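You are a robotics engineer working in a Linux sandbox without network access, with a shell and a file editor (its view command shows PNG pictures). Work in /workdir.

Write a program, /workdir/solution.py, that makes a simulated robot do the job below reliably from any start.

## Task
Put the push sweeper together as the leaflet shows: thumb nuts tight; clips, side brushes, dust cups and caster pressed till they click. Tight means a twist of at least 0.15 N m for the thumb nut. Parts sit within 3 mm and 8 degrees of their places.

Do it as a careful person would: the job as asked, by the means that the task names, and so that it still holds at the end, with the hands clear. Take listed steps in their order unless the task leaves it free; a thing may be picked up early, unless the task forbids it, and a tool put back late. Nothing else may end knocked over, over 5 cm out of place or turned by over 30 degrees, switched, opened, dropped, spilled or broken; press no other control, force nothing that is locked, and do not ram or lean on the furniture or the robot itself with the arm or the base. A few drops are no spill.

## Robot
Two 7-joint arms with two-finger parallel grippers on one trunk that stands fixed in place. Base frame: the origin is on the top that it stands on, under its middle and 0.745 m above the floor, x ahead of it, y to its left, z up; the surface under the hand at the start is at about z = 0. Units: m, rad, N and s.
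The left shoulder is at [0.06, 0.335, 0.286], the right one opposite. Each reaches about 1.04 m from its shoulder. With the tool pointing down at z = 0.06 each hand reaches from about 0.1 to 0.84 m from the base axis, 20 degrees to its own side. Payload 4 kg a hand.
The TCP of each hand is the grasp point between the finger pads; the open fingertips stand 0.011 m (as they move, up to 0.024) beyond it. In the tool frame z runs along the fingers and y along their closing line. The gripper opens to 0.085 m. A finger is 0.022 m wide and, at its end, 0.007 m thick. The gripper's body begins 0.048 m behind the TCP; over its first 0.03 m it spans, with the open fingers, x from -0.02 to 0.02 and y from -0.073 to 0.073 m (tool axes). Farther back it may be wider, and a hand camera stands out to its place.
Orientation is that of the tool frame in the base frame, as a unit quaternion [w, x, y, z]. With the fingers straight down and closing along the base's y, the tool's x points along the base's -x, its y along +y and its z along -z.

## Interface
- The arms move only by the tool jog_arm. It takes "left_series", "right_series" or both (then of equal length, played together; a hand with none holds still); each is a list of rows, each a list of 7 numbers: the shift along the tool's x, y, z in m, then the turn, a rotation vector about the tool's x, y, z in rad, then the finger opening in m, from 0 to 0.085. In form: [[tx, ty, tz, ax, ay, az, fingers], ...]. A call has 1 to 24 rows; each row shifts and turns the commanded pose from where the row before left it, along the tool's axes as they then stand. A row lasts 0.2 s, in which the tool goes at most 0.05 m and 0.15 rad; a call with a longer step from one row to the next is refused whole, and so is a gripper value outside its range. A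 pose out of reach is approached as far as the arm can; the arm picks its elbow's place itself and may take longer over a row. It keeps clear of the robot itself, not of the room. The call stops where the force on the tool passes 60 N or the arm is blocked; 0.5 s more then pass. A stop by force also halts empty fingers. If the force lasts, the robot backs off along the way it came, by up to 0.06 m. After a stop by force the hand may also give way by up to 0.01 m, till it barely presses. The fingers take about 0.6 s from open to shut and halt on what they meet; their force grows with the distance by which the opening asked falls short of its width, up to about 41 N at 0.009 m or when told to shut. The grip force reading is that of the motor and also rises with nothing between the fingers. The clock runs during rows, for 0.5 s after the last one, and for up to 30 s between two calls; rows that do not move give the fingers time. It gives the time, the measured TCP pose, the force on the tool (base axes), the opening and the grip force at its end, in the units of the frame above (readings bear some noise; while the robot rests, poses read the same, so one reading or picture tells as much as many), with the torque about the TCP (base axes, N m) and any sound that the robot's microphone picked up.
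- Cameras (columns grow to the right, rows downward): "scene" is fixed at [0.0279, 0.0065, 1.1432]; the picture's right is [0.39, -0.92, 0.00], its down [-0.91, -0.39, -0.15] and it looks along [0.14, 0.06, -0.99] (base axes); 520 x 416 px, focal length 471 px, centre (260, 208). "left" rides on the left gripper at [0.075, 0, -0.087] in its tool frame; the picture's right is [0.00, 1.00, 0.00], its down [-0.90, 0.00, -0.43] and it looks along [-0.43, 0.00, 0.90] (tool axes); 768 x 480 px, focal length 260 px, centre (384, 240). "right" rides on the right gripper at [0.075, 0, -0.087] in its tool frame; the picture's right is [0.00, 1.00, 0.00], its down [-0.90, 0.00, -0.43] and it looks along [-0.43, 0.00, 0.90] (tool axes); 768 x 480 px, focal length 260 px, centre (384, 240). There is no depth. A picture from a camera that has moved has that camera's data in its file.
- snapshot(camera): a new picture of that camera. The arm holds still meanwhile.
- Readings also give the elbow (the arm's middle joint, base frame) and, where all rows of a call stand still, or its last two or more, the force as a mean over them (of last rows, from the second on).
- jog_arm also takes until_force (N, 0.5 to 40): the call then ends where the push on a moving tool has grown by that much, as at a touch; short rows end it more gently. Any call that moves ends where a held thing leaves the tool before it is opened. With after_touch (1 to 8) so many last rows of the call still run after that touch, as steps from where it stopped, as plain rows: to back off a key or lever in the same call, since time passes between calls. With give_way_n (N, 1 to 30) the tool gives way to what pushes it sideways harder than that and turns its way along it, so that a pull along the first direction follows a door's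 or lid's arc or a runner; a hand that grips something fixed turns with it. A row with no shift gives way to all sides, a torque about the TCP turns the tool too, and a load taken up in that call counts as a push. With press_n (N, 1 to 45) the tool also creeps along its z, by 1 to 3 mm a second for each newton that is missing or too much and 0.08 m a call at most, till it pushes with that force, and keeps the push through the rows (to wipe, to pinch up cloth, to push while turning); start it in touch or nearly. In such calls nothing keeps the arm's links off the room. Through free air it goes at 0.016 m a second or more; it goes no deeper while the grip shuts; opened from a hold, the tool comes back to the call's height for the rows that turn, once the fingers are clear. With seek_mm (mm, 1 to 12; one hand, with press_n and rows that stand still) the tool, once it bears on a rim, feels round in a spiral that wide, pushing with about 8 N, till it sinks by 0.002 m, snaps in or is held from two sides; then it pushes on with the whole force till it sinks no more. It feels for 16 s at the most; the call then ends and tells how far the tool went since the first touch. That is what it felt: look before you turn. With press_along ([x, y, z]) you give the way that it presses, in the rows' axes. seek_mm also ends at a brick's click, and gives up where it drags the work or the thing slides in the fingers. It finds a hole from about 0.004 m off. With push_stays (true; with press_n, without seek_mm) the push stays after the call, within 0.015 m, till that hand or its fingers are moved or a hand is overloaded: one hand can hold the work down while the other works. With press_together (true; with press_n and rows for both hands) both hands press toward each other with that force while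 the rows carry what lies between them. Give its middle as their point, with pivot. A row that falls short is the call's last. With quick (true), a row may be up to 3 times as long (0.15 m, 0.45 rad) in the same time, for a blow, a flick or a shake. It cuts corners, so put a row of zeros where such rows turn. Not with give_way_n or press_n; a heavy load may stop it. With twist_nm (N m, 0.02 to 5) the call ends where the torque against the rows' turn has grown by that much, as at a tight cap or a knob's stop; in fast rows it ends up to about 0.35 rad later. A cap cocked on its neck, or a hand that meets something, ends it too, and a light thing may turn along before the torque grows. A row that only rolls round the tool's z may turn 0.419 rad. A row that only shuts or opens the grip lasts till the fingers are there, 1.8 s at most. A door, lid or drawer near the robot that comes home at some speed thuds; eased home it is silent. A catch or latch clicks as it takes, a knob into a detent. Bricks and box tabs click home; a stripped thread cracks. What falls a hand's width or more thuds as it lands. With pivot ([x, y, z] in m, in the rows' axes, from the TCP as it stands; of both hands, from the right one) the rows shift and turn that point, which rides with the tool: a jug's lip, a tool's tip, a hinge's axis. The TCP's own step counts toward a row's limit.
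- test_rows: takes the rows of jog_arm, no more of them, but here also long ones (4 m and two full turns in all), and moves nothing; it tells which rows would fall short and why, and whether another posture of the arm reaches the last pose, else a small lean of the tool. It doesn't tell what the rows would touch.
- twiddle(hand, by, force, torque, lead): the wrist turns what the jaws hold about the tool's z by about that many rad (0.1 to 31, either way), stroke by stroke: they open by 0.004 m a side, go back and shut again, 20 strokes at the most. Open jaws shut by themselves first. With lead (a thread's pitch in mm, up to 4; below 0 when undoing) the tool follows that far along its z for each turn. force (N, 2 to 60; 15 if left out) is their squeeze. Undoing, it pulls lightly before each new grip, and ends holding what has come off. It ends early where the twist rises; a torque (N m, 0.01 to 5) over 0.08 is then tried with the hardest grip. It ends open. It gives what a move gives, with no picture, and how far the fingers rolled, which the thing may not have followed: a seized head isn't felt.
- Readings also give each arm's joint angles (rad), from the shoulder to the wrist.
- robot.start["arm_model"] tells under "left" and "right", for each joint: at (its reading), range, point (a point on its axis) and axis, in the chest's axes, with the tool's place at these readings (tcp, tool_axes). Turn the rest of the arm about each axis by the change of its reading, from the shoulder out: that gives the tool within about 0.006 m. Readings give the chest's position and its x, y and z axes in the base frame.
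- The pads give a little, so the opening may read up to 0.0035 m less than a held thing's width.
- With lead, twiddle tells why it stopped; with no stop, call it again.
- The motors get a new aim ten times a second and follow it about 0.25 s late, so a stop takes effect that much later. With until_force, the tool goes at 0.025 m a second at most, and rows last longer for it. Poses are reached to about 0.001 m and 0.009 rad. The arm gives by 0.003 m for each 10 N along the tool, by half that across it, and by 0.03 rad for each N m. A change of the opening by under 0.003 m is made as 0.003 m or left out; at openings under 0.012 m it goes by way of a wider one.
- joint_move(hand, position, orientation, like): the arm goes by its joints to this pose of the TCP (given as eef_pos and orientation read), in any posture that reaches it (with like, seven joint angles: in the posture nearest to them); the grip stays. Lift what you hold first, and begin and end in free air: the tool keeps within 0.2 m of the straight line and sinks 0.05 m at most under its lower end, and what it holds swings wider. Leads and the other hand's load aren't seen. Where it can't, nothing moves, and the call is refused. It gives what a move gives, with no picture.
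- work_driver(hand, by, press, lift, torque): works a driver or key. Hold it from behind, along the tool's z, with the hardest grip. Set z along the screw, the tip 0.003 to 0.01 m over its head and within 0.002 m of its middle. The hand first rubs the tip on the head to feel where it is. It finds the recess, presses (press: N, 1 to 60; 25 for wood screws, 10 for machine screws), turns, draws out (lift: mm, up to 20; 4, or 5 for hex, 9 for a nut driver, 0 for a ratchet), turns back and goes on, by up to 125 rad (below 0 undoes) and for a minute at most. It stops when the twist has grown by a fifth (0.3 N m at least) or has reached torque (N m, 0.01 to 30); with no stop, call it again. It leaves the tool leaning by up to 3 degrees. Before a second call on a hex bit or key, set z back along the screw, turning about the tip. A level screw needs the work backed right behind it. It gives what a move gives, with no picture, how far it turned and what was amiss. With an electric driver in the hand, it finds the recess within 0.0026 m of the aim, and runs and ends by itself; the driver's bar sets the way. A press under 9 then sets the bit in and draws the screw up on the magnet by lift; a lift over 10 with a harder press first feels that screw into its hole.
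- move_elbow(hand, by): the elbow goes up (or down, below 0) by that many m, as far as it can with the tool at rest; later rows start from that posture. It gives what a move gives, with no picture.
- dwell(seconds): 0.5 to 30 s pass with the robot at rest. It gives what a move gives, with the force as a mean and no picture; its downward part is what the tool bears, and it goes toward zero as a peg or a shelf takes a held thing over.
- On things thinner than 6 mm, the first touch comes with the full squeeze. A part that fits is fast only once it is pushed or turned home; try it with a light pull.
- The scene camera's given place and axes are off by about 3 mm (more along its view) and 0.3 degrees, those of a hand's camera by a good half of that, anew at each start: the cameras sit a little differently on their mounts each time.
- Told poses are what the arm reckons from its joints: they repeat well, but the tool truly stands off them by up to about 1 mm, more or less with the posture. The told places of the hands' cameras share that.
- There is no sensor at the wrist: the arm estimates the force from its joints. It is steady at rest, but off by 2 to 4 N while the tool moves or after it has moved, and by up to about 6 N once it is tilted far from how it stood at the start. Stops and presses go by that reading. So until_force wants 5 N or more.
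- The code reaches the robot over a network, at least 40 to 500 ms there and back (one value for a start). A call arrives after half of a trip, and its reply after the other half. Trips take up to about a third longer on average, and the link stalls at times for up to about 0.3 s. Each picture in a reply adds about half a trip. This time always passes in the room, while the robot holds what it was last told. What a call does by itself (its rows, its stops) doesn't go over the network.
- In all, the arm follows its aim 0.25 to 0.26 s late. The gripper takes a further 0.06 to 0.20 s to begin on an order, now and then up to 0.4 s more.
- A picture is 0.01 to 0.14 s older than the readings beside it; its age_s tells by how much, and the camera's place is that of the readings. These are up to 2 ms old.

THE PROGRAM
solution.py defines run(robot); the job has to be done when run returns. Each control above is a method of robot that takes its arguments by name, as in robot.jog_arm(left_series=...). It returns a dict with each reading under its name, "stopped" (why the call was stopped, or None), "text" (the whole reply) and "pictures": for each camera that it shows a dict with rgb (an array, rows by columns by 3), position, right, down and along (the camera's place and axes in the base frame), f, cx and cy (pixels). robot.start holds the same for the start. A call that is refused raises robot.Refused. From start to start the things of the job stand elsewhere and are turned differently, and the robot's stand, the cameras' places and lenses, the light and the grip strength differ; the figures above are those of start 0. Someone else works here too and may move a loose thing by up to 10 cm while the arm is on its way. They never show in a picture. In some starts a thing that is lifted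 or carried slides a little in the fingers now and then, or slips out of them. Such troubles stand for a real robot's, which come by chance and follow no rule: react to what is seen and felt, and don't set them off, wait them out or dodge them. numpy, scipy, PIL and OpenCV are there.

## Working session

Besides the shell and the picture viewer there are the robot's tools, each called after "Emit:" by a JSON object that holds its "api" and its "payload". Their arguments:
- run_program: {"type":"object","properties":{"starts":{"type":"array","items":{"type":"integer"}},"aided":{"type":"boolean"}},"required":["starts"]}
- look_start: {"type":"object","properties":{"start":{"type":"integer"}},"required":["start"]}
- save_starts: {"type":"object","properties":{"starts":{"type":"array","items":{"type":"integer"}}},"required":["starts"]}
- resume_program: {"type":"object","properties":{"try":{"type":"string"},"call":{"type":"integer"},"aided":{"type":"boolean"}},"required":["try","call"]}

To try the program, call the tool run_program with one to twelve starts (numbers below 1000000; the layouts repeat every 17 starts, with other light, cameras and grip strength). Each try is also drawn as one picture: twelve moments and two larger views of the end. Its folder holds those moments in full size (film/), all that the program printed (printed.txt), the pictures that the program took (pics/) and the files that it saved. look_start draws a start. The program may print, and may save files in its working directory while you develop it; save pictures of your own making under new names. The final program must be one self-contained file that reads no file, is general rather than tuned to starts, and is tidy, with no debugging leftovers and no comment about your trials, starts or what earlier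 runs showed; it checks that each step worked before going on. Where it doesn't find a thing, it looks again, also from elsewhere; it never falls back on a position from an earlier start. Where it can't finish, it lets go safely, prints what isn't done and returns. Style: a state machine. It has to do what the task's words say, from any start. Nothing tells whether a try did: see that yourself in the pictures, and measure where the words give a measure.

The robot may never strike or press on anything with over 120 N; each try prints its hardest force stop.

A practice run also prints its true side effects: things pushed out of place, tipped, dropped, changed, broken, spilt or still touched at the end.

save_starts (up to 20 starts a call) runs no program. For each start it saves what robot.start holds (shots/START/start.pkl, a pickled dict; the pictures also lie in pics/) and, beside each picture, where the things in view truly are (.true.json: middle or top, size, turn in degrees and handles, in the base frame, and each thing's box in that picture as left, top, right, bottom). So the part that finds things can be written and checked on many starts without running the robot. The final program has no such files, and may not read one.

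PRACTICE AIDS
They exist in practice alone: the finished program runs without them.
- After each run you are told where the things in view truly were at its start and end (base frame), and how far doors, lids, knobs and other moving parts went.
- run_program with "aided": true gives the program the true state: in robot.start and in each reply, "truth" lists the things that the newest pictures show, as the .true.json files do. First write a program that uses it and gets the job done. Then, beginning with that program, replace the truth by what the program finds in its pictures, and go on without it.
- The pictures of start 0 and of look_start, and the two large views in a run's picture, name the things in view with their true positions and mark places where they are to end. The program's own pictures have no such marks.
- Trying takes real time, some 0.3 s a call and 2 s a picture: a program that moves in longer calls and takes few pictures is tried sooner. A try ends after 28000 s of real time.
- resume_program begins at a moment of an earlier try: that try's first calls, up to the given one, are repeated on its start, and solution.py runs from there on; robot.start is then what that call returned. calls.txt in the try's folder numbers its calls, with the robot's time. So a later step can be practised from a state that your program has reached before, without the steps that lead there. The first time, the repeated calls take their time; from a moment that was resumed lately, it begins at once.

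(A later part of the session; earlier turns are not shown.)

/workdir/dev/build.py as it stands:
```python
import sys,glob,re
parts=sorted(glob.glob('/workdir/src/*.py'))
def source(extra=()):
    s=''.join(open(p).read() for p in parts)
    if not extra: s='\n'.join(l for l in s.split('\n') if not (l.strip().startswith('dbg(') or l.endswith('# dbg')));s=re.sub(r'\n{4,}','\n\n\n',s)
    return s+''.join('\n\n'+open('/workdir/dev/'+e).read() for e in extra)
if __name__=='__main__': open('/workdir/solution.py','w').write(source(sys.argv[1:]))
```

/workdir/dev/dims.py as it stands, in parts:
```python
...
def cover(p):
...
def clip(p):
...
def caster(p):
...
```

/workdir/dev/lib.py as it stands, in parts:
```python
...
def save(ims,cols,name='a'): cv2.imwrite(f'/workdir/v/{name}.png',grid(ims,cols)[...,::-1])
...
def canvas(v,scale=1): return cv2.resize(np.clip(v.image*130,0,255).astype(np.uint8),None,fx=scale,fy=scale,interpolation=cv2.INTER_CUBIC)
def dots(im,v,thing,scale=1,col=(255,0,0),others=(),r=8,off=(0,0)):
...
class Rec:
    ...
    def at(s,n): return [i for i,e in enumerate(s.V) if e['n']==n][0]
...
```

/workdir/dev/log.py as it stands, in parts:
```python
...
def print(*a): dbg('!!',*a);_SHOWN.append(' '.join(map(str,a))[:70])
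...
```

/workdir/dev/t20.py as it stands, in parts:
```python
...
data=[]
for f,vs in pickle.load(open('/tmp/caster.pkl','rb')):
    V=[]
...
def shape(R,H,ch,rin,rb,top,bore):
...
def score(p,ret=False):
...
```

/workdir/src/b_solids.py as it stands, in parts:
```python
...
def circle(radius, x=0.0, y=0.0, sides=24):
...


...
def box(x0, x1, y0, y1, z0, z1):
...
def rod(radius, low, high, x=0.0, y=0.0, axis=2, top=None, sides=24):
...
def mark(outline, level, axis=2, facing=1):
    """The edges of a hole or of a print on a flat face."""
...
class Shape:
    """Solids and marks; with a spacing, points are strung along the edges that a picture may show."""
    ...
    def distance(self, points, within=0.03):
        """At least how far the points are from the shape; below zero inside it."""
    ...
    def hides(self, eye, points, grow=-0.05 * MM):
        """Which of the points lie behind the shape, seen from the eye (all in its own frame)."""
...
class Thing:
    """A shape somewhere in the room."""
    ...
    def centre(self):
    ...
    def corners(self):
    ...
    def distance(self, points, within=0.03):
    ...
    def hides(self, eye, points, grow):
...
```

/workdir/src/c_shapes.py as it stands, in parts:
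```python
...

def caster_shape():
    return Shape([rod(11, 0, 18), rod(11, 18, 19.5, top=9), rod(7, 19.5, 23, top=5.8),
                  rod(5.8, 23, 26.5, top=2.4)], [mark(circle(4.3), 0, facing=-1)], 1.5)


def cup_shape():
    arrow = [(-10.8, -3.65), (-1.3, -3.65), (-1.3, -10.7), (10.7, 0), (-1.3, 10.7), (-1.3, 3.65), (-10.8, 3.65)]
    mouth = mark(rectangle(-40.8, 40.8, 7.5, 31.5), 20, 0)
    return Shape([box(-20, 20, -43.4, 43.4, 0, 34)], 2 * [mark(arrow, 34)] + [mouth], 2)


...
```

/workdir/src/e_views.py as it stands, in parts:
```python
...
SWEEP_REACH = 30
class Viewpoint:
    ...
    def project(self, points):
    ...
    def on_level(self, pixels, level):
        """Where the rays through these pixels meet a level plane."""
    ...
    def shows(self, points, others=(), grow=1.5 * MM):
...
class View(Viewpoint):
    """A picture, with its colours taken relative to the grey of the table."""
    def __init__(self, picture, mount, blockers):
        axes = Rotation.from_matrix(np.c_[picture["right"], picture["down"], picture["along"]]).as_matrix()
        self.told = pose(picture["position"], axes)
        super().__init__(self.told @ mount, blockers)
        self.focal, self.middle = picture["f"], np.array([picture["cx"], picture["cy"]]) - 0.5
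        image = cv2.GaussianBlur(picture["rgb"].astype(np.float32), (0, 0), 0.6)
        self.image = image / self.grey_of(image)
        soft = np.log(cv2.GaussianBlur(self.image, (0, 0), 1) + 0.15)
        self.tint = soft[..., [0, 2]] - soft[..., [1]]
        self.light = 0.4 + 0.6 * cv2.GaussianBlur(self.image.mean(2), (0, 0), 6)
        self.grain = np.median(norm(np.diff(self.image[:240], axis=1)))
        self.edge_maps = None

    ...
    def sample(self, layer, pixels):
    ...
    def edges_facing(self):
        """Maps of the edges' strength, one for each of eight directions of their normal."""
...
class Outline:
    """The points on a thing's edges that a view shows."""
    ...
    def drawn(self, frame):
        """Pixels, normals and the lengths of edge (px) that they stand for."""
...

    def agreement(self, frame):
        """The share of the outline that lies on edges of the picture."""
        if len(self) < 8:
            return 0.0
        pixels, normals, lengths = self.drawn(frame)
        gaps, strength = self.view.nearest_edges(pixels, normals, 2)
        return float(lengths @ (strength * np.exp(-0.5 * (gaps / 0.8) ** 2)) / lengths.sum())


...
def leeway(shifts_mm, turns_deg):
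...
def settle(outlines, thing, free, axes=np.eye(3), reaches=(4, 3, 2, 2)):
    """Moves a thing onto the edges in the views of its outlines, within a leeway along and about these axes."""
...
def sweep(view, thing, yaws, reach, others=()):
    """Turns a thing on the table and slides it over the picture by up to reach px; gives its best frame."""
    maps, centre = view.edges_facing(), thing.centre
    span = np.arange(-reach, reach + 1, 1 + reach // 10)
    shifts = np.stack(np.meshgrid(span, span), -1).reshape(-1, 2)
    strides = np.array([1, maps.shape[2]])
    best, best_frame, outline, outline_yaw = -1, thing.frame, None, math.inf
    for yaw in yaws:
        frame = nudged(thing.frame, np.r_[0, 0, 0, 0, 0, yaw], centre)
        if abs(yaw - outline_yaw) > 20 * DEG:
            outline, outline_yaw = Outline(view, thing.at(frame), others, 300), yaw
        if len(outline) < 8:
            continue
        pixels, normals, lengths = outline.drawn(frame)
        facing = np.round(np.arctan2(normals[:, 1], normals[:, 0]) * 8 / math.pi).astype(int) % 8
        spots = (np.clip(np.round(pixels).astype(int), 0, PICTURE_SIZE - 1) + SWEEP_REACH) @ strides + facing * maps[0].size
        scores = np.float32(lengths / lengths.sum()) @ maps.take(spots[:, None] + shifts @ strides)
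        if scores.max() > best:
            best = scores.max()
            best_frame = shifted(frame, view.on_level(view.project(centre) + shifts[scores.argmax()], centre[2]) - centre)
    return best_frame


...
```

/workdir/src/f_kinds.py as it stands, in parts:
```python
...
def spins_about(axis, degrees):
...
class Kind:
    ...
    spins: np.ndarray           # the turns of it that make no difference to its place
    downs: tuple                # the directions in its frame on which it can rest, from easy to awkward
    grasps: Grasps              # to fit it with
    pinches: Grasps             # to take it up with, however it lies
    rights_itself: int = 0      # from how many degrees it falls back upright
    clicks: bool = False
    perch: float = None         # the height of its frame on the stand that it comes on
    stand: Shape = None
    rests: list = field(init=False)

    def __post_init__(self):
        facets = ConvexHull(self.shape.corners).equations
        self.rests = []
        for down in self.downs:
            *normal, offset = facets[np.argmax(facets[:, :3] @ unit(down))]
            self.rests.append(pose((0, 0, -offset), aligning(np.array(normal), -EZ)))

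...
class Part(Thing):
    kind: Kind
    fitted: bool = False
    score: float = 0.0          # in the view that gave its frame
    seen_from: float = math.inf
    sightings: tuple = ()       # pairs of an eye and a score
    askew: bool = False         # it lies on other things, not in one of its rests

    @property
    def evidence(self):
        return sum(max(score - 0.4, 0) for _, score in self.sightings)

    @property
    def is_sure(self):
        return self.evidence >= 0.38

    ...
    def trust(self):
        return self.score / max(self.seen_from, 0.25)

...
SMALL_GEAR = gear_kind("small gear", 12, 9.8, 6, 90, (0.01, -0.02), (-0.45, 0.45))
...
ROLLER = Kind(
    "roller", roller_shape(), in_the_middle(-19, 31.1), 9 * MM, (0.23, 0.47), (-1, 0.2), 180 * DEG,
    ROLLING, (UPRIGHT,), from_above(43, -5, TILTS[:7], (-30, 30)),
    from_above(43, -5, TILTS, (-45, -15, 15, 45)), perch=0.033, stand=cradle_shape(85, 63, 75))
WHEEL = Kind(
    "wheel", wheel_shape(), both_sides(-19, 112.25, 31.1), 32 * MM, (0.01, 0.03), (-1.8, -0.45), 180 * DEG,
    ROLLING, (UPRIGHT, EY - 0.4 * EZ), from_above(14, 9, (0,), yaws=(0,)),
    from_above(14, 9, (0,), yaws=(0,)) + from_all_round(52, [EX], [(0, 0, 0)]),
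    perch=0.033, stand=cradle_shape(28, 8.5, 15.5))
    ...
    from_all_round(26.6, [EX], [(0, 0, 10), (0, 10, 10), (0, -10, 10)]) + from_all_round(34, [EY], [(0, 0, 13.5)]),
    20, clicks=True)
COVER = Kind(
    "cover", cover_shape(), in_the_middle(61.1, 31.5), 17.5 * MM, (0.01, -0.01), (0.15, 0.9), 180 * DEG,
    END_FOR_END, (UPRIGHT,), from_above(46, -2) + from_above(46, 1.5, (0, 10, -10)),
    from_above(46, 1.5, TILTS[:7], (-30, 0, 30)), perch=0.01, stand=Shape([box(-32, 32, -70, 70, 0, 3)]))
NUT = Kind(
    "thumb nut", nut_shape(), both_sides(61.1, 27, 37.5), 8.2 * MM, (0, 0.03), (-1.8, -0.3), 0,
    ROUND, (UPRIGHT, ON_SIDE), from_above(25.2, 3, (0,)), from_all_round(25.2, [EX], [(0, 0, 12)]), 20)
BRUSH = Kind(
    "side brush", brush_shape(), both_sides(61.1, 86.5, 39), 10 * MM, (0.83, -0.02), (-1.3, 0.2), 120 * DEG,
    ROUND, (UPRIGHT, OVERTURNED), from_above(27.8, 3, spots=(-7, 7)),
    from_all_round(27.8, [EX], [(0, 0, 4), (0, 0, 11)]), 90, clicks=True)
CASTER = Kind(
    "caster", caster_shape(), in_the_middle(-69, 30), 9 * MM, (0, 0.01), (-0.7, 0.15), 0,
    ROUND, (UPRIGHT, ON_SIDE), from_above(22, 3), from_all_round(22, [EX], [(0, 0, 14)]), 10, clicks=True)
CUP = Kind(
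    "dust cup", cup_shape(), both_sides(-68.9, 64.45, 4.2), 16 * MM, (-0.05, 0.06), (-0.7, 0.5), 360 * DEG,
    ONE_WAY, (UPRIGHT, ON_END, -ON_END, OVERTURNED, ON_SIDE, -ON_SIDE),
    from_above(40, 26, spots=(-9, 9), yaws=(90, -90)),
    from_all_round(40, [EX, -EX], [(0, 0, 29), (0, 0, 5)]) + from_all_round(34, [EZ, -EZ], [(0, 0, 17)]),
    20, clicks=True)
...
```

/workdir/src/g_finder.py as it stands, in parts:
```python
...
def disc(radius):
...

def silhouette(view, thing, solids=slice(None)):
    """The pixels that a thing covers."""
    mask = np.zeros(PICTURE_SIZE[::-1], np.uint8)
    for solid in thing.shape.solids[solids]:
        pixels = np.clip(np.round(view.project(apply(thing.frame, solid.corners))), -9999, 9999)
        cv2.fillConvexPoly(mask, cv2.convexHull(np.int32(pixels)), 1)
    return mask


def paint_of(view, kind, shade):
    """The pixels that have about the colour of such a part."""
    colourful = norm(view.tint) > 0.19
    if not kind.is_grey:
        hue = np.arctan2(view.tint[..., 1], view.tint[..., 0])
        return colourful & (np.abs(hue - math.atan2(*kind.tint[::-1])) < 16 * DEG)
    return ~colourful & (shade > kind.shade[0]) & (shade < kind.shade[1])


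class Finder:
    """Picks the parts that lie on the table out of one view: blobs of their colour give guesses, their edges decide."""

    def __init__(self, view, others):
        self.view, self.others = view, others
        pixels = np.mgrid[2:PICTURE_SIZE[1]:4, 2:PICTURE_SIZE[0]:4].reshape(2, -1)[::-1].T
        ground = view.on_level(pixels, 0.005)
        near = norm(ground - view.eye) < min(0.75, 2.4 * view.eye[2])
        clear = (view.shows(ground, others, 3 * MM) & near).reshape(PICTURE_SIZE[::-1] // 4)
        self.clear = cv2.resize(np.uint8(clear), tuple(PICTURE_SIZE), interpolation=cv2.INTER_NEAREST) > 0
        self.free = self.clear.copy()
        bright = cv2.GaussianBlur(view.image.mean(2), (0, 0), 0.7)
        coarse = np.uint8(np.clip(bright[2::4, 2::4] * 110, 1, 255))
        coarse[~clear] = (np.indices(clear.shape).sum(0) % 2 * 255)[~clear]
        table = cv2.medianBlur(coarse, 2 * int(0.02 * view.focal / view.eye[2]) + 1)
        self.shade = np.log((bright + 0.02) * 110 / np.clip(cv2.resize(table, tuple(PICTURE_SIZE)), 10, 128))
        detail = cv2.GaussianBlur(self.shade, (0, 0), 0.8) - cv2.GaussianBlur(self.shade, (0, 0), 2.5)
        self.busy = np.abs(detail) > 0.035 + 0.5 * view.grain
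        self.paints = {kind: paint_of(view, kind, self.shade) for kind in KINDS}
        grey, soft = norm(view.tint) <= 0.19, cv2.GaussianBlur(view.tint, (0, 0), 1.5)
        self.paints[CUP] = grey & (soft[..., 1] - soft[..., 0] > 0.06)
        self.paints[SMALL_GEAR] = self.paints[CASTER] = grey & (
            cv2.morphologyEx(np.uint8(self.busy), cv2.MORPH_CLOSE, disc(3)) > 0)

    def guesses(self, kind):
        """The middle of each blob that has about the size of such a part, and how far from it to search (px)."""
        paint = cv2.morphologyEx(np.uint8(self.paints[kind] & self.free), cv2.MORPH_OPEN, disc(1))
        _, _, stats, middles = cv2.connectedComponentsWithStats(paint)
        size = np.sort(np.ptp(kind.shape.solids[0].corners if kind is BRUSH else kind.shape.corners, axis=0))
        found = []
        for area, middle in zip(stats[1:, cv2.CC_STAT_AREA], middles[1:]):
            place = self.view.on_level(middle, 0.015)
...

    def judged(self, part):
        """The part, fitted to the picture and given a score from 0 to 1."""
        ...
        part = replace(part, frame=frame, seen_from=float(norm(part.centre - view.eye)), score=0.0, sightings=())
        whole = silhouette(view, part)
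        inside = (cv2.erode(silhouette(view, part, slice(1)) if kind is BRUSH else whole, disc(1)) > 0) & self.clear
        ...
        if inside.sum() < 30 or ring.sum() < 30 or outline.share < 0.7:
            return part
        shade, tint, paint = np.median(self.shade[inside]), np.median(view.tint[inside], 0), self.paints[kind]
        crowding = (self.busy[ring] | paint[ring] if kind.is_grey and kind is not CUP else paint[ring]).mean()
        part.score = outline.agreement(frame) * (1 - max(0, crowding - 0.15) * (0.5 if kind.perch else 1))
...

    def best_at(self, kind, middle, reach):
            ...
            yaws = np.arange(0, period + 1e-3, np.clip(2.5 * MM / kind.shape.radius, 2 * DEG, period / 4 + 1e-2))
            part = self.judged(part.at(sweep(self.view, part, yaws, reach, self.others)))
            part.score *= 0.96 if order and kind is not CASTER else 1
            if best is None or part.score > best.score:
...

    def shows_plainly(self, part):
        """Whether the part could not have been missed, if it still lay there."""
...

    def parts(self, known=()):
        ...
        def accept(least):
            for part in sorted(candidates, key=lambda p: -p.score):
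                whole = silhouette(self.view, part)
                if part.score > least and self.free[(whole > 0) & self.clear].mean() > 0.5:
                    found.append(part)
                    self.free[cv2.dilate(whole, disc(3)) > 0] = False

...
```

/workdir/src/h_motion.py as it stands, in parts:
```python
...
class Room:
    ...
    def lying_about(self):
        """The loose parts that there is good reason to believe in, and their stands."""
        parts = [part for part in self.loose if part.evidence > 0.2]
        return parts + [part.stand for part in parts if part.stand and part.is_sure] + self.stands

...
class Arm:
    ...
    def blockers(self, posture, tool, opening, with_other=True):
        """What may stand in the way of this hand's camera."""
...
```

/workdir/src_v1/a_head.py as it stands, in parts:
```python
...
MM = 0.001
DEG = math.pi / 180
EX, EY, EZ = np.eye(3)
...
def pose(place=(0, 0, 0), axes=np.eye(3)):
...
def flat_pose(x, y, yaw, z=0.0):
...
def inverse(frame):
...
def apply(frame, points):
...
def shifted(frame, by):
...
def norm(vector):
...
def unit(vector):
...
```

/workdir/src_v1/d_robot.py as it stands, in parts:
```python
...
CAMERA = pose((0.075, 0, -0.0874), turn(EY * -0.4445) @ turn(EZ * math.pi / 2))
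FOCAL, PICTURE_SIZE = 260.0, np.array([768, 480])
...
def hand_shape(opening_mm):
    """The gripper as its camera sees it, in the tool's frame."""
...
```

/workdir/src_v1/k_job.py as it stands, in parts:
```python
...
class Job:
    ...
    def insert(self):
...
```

View /workdir/v/a.png

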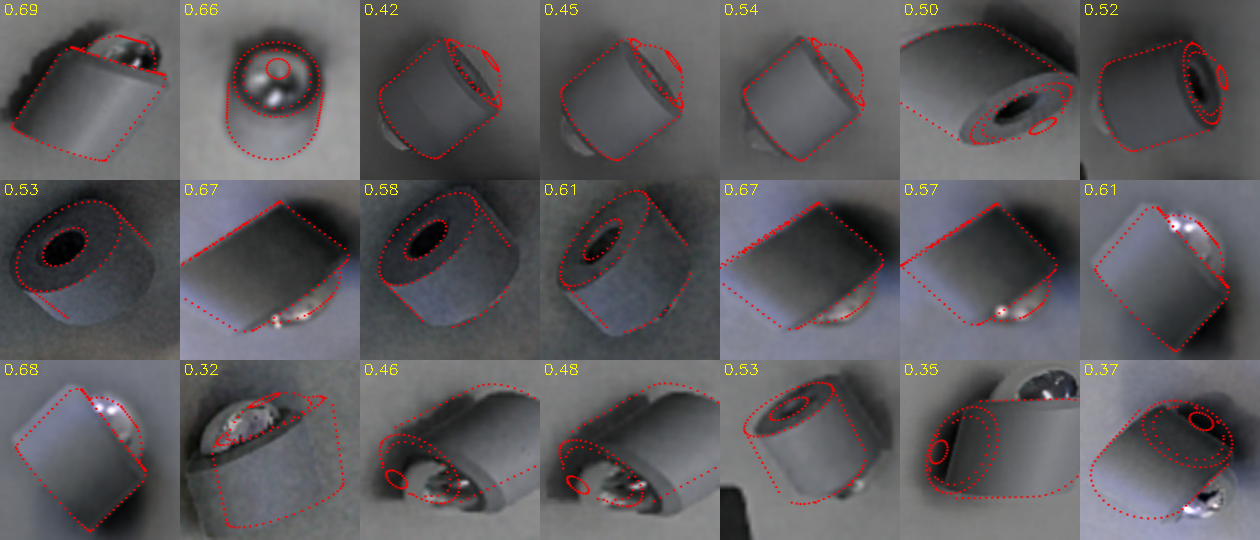

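```bash
cd /workdir && python - <<'EOF'
def sub(path,a,b,count=1):
    s=open(path).read();assert a in s,(path,a);open(path,'w').write(s.replace(a,b,count))
s=open('src/c_shapes.py').read();a=s.index('def caster_shape');b=s.index('def cup_shape')
s=s[:a]+'''def caster_shape():
    ball = [(8.3 * math.cos(angle), 18 + 8.3 * math.sin(angle)) for angle in (0.25, 0.65, 1.05, 1.55)]
    solids = [rod(radius, low, high, top=top) for (radius, low), (top, high) in zip(ball, ball[1:])]
    return Shape([rod(11, 0, 18.7), rod(11, 18.7, 20.1, top=9.8)] + solids, 2 * [mark(circle(4.5), 0, facing=-1)], 1.5)


'''+s[b:]
open('src/c_shapes.py','w').write(s)
p='src/g_finder.py'
sub(p,'''            part = self.judged(part.at(sweep(self.view, part, yaws, reach, self.others)))
            part.score''','''            part = max((self.judged(part.at(sweep(self.view, part, some, reach, self.others)))
                        for some in np.array_split(yaws, 2 if period > 6 else 1)), key=lambda p: p.score)
            part.score''')
sub(p,'''        return part

    def best_at''','''        if kind is CASTER:
            part.score *= self.ends_match(part)
        return part

    def ends_match(self, caster):
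        """1 if the caster's ball glints and its bore is dark, as far as they are in sight; less if not."""
        view, eye = self.view, apply(inverse(caster.frame), self.view.eye)
        ball = np.array([(*spot, z) for radius, z in ((7.2, 21), (5, 24), (2.5, 25.5)) for spot in circle(radius)]) * MM
        ball = ball[~caster.shape.hides(eye, ball, -MM)]
        bore, rim = (view.sample(self.shade, view.project(apply(caster.frame, np.insert(circle(r), 2, 0, 1) * MM)))
                     for r in (2, 7.5))
        glint = np.ptp(view.sample(self.shade, view.project(apply(caster.frame, ball)))) if len(ball) > 20 else 1
        depth = np.median(rim) - bore.max() if unit(eye)[2] < -0.35 else 1
        return np.interp(glint, (0.15, 0.45), (0.75, 1)) * np.interp(depth, (0, 0.15), (0.75, 1))

    def best_at''')
EOF
cd dev && cat > t21.py <<'EOF'
from lib import *
import lib;lib.dbg=lambda *a:None
ims=[]
for f,vs in pickle.load(open('/tmp/caster.pkl','rb')):
    for im,fr,fo,mid,gr,li in vs:
        v=View(dict(right=fr[:3,0],down=fr[:3,1],along=fr[:3,2],position=fr[:3,3],f=fo,cx=mid[0]+.5,cy=mid[1]+.5,rgb=im.astype(np.float32)*120),np.eye(4),[]);v.grain=gr
        c0=apply(f,[0,0,0.012]);F=Finder(v,[]);c=v.project(c0).astype(int)
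        G=[g for g in F.guesses(CASTER)+F.guesses(NUT) if norm(v.on_level(g[0],0.011)-c0)<0.025]
        ps=sorted((F.best_at(k,*g) for g in G for k in (CASTER,NUT,SMALL_GEAR)),key=lambda p:-p.score)
        R=int(0.024*260/((c0-v.eye)@v.frame[:3,2]));z=90/R
        im=cv2.resize(np.pad(canvas(v),((R,R),(R,R),(0,0)))[c[1]:c[1]+2*R,c[0]:c[0]+2*R],None,fx=z,fy=z,interpolation=cv2.INTER_CUBIC)
        p=F.best_at(CASTER,c.astype(float),8)
        if ps: dots(im,v,ps[0],z,(255,0,0),r=8,off=c-R)
        cv2.putText(im,(f'{ps[0].kind.name[:3]} {ps[0].score:.2f}' if ps else 'none')+f' / {p.score:.2f} e{F.ends_match(p):.2f}',(3,14),0,0.45,(255,255,0),1);ims.append(im)
save(ims[:35],7)
EOF
python t21.py
```

```text
(no output)
```

View /workdir/v/a.png

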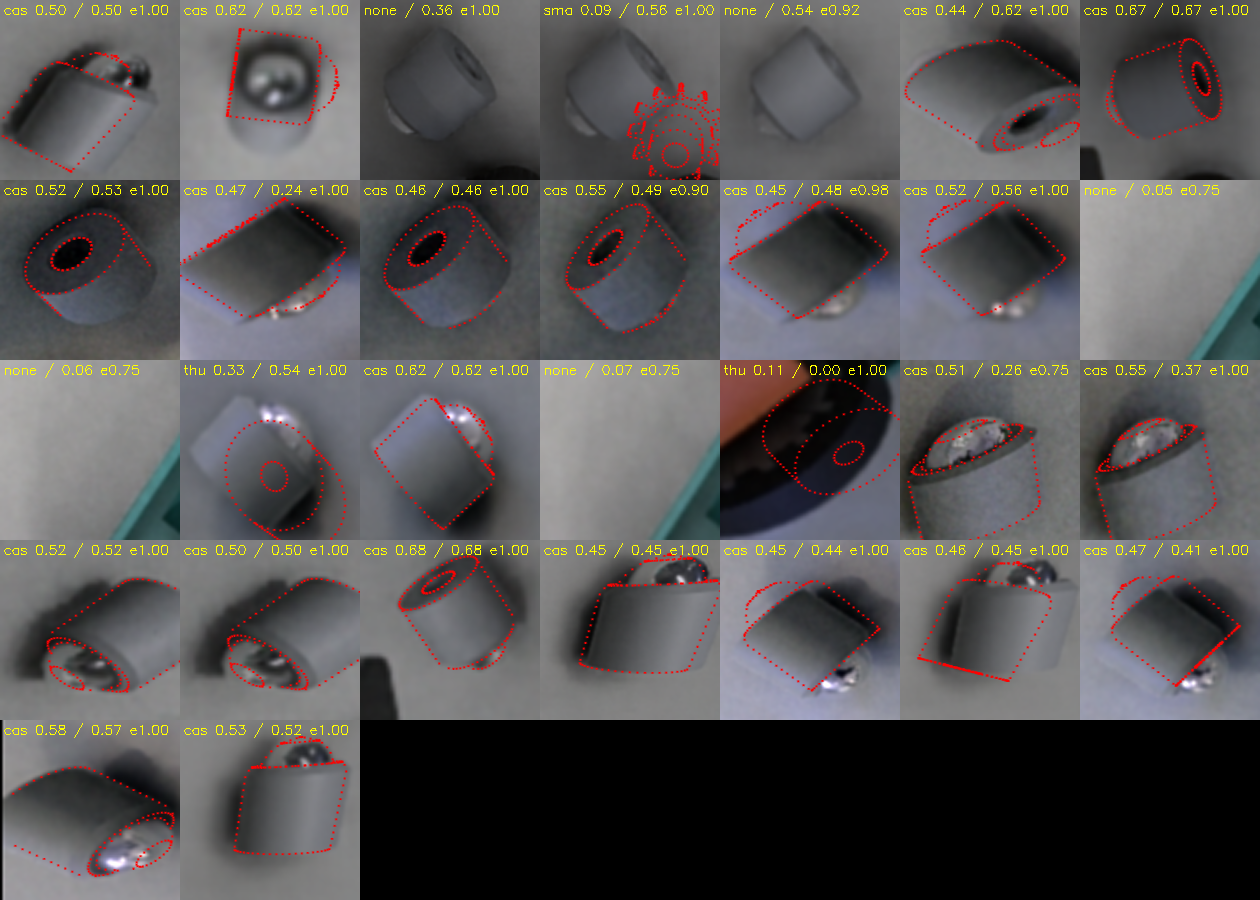

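```bash
cd /workdir && python - <<'EOF'
def sub(path,a,b,count=1):
    s=open(path).read();assert a in s,(path,a);open(path,'w').write(s.replace(a,b,count))
def cut(path,a,b,new=''):
    s=open(path).read();i=s.index(a);j=s.index(b,i);open(path,'w').write(s[:i]+new+s[j:])
p='src/e_views.py'
sub(p,'''        self.light = 0.4''','''        self.bright = np.log(cv2.GaussianBlur(self.image.mean(2), (0, 0), 0.7) + 0.02)
        self.light = 0.4''')
sub(p,'''    def agreement(self, frame):''','''    def slid(self, frame, shifts):
        """Roughly how well the outline lies on edges, for each of these shifts over the picture (whole px)."""
        maps, (pixels, normals, lengths) = self.view.edges_facing(), self.drawn(frame)
        strides = np.array([1, maps.shape[2]])
        facing = np.round(np.arctan2(normals[:, 1], normals[:, 0]) * 8 / math.pi).astype(int) % 8
        spots = (np.clip(np.round(pixels).astype(int), 0, PICTURE_SIZE - 1) + SWEEP_REACH) @ strides + facing * maps[0].size
        return np.float32(lengths / lengths.sum()) @ maps.take(spots[:, None] + np.clip(shifts, -SWEEP_REACH, SWEEP_REACH) @ strides)

    def agreement(self, frame):''')
cut(p,'        pixels, normals, lengths = outline.drawn(frame)\n        facing','        if scores.max() > best:\n            best = scores.max()\n            best_frame','        scores = outline.slid(frame, shifts)\n')
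sub(p,'''    maps, centre = view.edges_facing(), thing.centre
''','''    centre = thing.centre
''')
sub(p,'''    strides = np.array([1, maps.shape[2]])
    best, best_frame''','''    best, best_frame''')
p='src/g_finder.py'
cut(p,'def silhouette','def paint_of','''def silhouette(view, thing, solids=slice(None)):
    """A window of the picture round a thing, and the pixels in it that these of its solids cover."""
    around = view.project(thing.corners)
    low = np.clip(around.min(0) - 9, 0, PICTURE_SIZE - 1).astype(int)
    high = np.clip(around.max(0) + 11, low + 1, PICTURE_SIZE).astype(int)
    mask = np.zeros((high - low)[::-1], np.uint8)
    for solid in thing.shape.solids[solids]:
        pixels = np.clip(np.round(view.project(apply(thing.frame, solid.corners))), -9999, 9999) - low
        cv2.fillConvexPoly(mask, cv2.convexHull(np.int32(pixels)), 1)
    return np.s_[low[1]:high[1], low[0]:high[0]], mask


''')
cut(p,'    def ends_match','    def best_at')
sub(p,'class Finder:','''def ends_match(view, caster):
    """1 if the caster's ball glints and its bore is dark, as far as they are in sight; less if not."""
    def brightness(points):
        return view.sample(view.bright, view.project(apply(caster.frame, points)))

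    eye = apply(inverse(caster.frame), view.eye)
    ball = np.array([(*spot, z) for radius, z in ((6.5, 22), (4.5, 24.5), (2, 25.8)) for spot in circle(radius)]) * MM
    ball = ball[~caster.shape.hides(eye, ball, -MM)]
    bore, rim = (brightness(np.insert(circle(radius), 2, 0, 1) * MM) for radius in (2, 7.5))
    glint = np.ptp(brightness(ball)) if len(ball) > 20 else 1
    depth = np.median(rim) - bore.max() if unit(eye)[2] < -0.35 else 1
    return np.interp(glint, (0.15, 0.45), (0.75, 1)) * np.interp(depth, (0, 0.15), (0.75, 1))


def ways_to_lie(kind):
    """Each rest of a part, with the yaws that tell its looks apart."""
    for rest in [pose((0, 0, kind.perch or 0))] * bool(kind.perch) + kind.rests:
        period = kind.period if abs(rest[2, 2]) > 0.99 else math.tau
        yield rest, np.arange(0, period + 1e-3, np.clip(2.5 * MM / kind.shape.radius, 2 * DEG, period / 4 + 1e-2))


class Finder:''')
cut(p,'        bright = cv2.GaussianBlur(view.image','        detail =','''        coarse = np.uint8(np.clip(np.exp(view.bright[2::4, 2::4]) * 110, 1, 255))
        coarse[~clear] = (np.indices(clear.shape).sum(0) % 2 * 255)[~clear]
        table = cv2.medianBlur(coarse, 2 * int(0.02 * view.focal / view.eye[2]) + 1)
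        self.shade = view.bright - np.log(np.clip(cv2.resize(table, tuple(PICTURE_SIZE)), 10, 128) / 110)
''')
cut(p,'        whole = silhouette(view, part)','    def shows_plainly','''        window, whole = silhouette(view, part)
        inside = (cv2.erode(silhouette(view, part, kind.painted)[1], disc(1)) > 0) & self.clear[window]
        ring = (cv2.dilate(whole, disc(8)) > cv2.dilate(whole, disc(4))) & self.free[window]
        if inside.sum() < 30 or ring.sum() < 30 or outline.share < 0.7:
            return part
        shade, tint = np.median(self.shade[window][inside]), np.median(view.tint[window][inside], 0)
        paint = self.paints[kind][window]
        crowding = (self.busy[window] | paint if kind.is_grey and kind is not CUP else paint)[ring].mean()
        part.score = outline.agreement(frame) * (1 - max(0, crowding - 0.15) * (0.5 if kind.perch else 1))
        part.score *= np.clip(1 + 4 * min(shade - kind.shade[0], kind.shade[1] - shade), 0, 1)
        if kind.is_grey:
            part.score *= np.clip(2 - norm(tint - kind.tint) / 0.07, 0, 1)
        else:
            part.score *= min(1, paint[inside].mean() / 0.75, norm(tint) / norm(np.array(kind.tint)) / 0.6)
        if kind in (ROLLER, WHEEL) and part.is_upright:
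            red, blue = view.tint[window][ring].T
            on_wood = np.mean((red > 0.05) & (blue < -0.1)) > 0.08
            part.score *= 1 if on_wood == bool(part.stand) else 0.75
        part.score *= ends_match(view, part) if kind is CASTER else 1
        return part

    def best_at(self, kind, middle, reach):
        """The way in which such a part lies at this pixel, if it does."""
        best = None
        for order, (rest, yaws) in enumerate(ways_to_lie(kind)):
            part = Part(kind.shape, rest, kind)
            part.frame = shifted(rest, self.view.on_level(middle, part.centre[2]) - part.centre)
            part = max((self.judged(part.at(sweep(self.view, part, some, reach, self.others)))
                        for some in np.array_split(yaws, 2 if yaws[-1] > 5 else 1)), key=lambda p: p.score)
            part.score *= 0.96 if order and kind is not CASTER else 1
            if best is None or part.score > best.score:
                best = part
            if (order or not kind.perch) and (best.score > 0.85 or best.score < 0.12 and kind.is_grey):
                break
        return best

''')
sub(p,'''                whole = silhouette(self.view, part)
                if part.score > least and self.free[(whole > 0) & self.clear].mean() > 0.5:
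                    found.append(part)
                    self.free[cv2.dilate(whole, disc(3)) > 0] = False''','''                window, whole = silhouette(self.view, part)
                if part.score > least and self.free[window][(whole > 0) & self.clear[window]].mean() > 0.5:
                    found.append(part)
                    self.free[window][cv2.dilate(whole, disc(3)) > 0] = False''')
sub(p,"size = np.sort(np.ptp(kind.shape.solids[0].corners if kind is BRUSH else kind.shape.corners, axis=0))","size = np.sort(np.ptp(np.vstack([solid.corners for solid in kind.shape.solids[kind.painted]]), axis=0))")
open(p,'a').write('''

def lattice(half, step):
    """Offsets within half a box's size."""
    return np.stack(np.meshgrid(*[np.arange(-(h // step), h // step + 0.5) * step for h in half]), -1).reshape(-1, 3)


class Locator:
    """Finds one part in several views at once, where one view can't tell how it lies."""

    UNKNOWN = 0.3

    def __init__(self, kind, views, others):
        self.kind, self.views, self.others = kind, views, others
        self.paints = [self.paint_in(view) for view in views]
        self.chance = np.random.default_rng(0)
        body = Shape(kind.shape.solids[kind.painted])
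        flesh = self.chance.uniform(body.low, body.high, (3000, 3))
        flesh = flesh[(body.distance(flesh) < -0.7 * MM)]
        self.flesh = flesh[:600][np.argsort(-norm(flesh[:600] - body.centre))[:400:5]]

    def paint_in(self, view):
        """1 where the picture has the part's colour and nothing known has it, 0 where it has another."""
        kind, lighter = self.kind, view.bright + np.where(view.bright < -0.4, 0.4, 0) * (self.kind.shade[1] > 0)
        paint = np.float32(paint_of(view, kind, lighter))
        alike = [part for part in self.others if isinstance(part, Part) and (
            part.kind is kind or part.kind.is_grey and kind.is_grey
            and min(kind.shade[1], part.kind.shade[1]) > max(kind.shade[0], part.kind.shade[0]))]
        telling = np.full(paint.shape, not (kind.is_grey and kind.shade[0] < 0 < kind.shade[1]))
        for thing in self.others:
            window, mask = silhouette(view, thing)
            telling[window] |= mask > 0
        for thing in alike:
            window, mask = silhouette(view, thing)
            telling[window] &= cv2.dilate(mask, disc(2)) == 0
        paint[~telling] *= self.UNKNOWN
        window, mask = silhouette(view, view.blockers[0])
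        paint[window][cv2.dilate(mask, disc(3)) > 0] = self.UNKNOWN
        return paint

    def votes(self, points, paints):
        return np.mean([view.sample(paint, view.project(points)) for view, paint in zip(self.views, paints)], 0)

    def outlines(self, part, most):
        return [outline for outline in (Outline(view, part, self.others, most) for view in self.views) if len(outline) >= 8]

    def slid(self, frame, offsets):
        """The frame, moved by the offset that brings its outlines nearest to edges, with a rough score."""
        part = Thing(self.kind.shape, frame)
        scores, shares = np.zeros(len(offsets)), 0.5
        for outline in self.outlines(part, 160):
            shifts = outline.view.project(part.centre + offsets) - outline.view.project(part.centre)
            scores, shares = scores + outline.share * outline.slid(frame, np.round(shifts).astype(int)), shares + outline.share
        return scores.max() / shares, shifted(frame, offsets[scores.argmax()])

    def judged(self, frame, free):
        """The part, fitted to all the views from this frame and given a score from 0 to 1."""
        kind = self.kind
        part = Part(kind.shape, frame, kind, studied=True)
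        part.frame = settle(self.outlines(part, 250), part, free, reaches=(5, 4, 3))
        if 0 < kind.period < math.pi:
            spins = spins_about(EZ, np.linspace(0, kind.period / DEG, 30 if kind is BRUSH else 5, endpoint=False))
            part.frame = max((self.slid(part.frame @ spin, np.zeros((1, 3))) for spin in spins), key=lambda s: s[0])[1]
        part.frame = settle(self.outlines(part, 400), part, free, reaches=(3, 2, 2))
        outlines, flesh = self.outlines(part, 400), apply(part.frame, self.flesh)
        shares = np.array([outline.share for outline in outlines])
        if shares.sum() > 1:
            agreements = [outline.agreement(part.frame) * (ends_match(outline.view, part) if kind is CASTER else 1)
                          for outline in outlines]
            paint = np.concatenate([view.sample(paint, view.project(flesh[view.shows(flesh, self.others)]))
                                    for view, paint in zip(self.views, self.paints)] + [[0]])
            sunk = -min([thing.distance(flesh).min() for thing in self.others] + [part.corners[:, 2].min()])
            part.score = shares @ agreements / shares.sum() * min(1, np.mean(paint > 0) / 0.75)
            part.score *= np.interp(sunk, (1.5 * MM, 5 * MM), (1, 0.5))
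            part.seen_from = min(norm(view.eye - part.centre) for view in self.views)
        return part

    def best_of(self, frames, offsets, free, count):
        trials = sorted((self.slid(frame, offsets) for frame in frames), key=lambda trial: -trial[0])[:count]
        return max((self.judged(frame, free) for _, frame in trials), key=lambda part: part.score)

    def at_rest(self, near):
        """The part in one of its rests on the table, close to a point."""
        frames = [flat_pose(0, 0, yaw) @ rest for rest, yaws in ways_to_lie(self.kind) for yaw in yaws]
        frames = [shifted(frame, (near - apply(frame, self.kind.shape.centre)) * (1, 1, 0)) for frame in frames]
        return self.best_of(frames, lattice((0.0125, 0.0125, 0), MM), leeway((5, 5, 0.7), (0.5, 0.5, 10)), 10)

    def askew(self, cells):
        """The part in any pose, where its colour shows among these points."""
        votes, found = self.votes(cells, [cv2.GaussianBlur(paint, (0, 0), 4) for paint in self.paints]), []
        while not found or len(found) < 3 and votes.max() > 0.4 and max(part.score for part in found) < 0.6:
            peak = cells[votes.argmax()]
            votes[norm(cells - peak) < 0.025] = 0
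            found.append(self.best_of(self.filling(peak), lattice((0.0045,) * 3, 1.5 * MM), leeway((5,) * 3, (15,) * 3), 20))
        part = max(found, key=lambda part: part.score)
        part.askew = True
        return part

    def filling(self, point):
        """Various frames in which the part holds this point and is covered by its colour in all the views."""
        paints, draw = [cv2.GaussianBlur(paint, (0, 0), 1.5) for paint in self.paints], self.chance
        flesh = self.flesh - self.kind.shape.centre

        def merit(axes, centres):
            points = flesh @ axes.transpose(0, 2, 1) + centres[:, None]
            return self.votes(points, paints).mean(1) + 30 * np.minimum(points[..., 2].min(1), 0)

        axes = Rotation.from_quat(draw.normal(size=(4000, 4))).as_matrix()
        centres = point - np.einsum("nij,nj->ni", axes, draw.choice(flesh, len(axes))) * draw.uniform(size=(len(axes), 1))
        merits = merit(axes, centres)
        axes, centres, merits = (array[np.argsort(-merits)[:300]] for array in (axes, centres, merits))
        for scale in np.geomspace(4 * MM, 0.7 * MM, 40):
            turns = Rotation.from_rotvec(draw.normal(0, 0.6 * scale / self.kind.shape.radius, centres.shape))
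            trial = turns.as_matrix() @ axes, centres + draw.normal(0, 0.6 * scale, centres.shape)
            new = merit(*trial)
            better = new > merits
            axes[better], centres[better], merits[better] = trial[0][better], trial[1][better], new[better]
        frames, symmetry = [], self.kind.spins[:, :3, :3]
        for k in np.argsort(-merits):
            if len(frames) < 60 and all(np.sum((f[:3, :3] @ symmetry) * axes[k], (1, 2)).max() < 2.93 for f in frames):
                frames.append(pose(centres[k] - axes[k] @ self.kind.shape.centre, axes[k]))
        return frames
''')
p='src/f_kinds.py'
sub(p,'''    rests: list = field(init=False)''','''    painted: slice = field(default_factory=lambda: slice(None))     # the solids that have its colour
    doubt: float = 0.4          # the score that other things reach as such a part
    rests: list = field(init=False)''')
sub(p,'''90, clicks=True)''','''90, clicks=True, painted=slice(1))''')
sub(p,'''    20, clicks=True)
COVER''','''    20, clicks=True, doubt=0.58)
COVER''')
sub(p,'''perch=0.01, stand=Shape([box(-32, 32, -70, 70, 0, 3)]))''','''perch=0.01, stand=Shape([box(-32, 32, -70, 70, 0, 3)]), doubt=0.5)''')
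sub(p,'''    askew: bool = False ''','''    studied: bool = False       # its frame comes from several views at once
    askew: bool = False ''')
sub(p,'sum(max(score - 0.4, 0) for','sum(max(score - self.kind.doubt, 0) for')
sub(p,'return self.evidence >= 0.38','return self.studied or self.evidence >= 0.38')
sub(p,'return self.score / max(self.seen_from, 0.25)','return (self.score - 0.3) / math.sqrt(max(self.seen_from, 0.3))')
sub('src/h_motion.py','if part.evidence > 0.2]','if part.is_sure or part.evidence > 0.2]')
EOF
cd dev && cat > t22.py <<'EOF'
from lib import *
import lib;lib.dbg=lambda *a:None
ims=[]
for f,vs in pickle.load(open('/tmp/caster.pkl','rb')):
    V=[]
    for im,fr,fo,mid,gr,li in vs:
        v=View(dict(right=fr[:3,0],down=fr[:3,1],along=fr[:3,2],position=fr[:3,3],f=fo,cx=mid[0]+.5,cy=mid[1]+.5,rgb=im.astype(np.float32)*120),np.eye(4),[Thing(hand_shape(85),fr@inverse(CAMERA))]);v.grain=gr
        if all(norm(v.eye-w.eye)>0.03 for w in V): V.append(v)
    if len(V)<2: continue
    c0=apply(f,[0,0,0.012]);t=time.time();p=Locator(CASTER,V[:4],[]).at_rest(c0);print(len(V),round(p.score,2),round(time.time()-t,1),round(Locator(CASTER,V[:4],[]).at_rest(c0+[0.035,0,0]).score,2))
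    for v in (V+[None]*4)[:4]:
        if v is None: ims.append(np.zeros((9,9,3),np.uint8));continue
        c=v.project(c0).astype(int);R=int(0.024*260/((c0-v.eye)@v.frame[:3,2]));z=80/R
        im=cv2.resize(np.pad(canvas(v),((R,R),(R,R),(0,0)))[c[1]:c[1]+2*R,c[0]:c[0]+2*R],None,fx=z,fy=z,interpolation=cv2.INTER_CUBIC)
        dots(im,v,p,z,(255,0,0),r=8,off=c-R);ims.append(im)
save(ims,8)
EOF
python t22.py
```

```text
2 0.54 0.3 0.19
4 0.39 0.6 0.14
5 0.53 0.6 0.13
4 0.2 0.5 0.12
4 0.55 0.5 0.14
4 0.49 0.5 0.13
```

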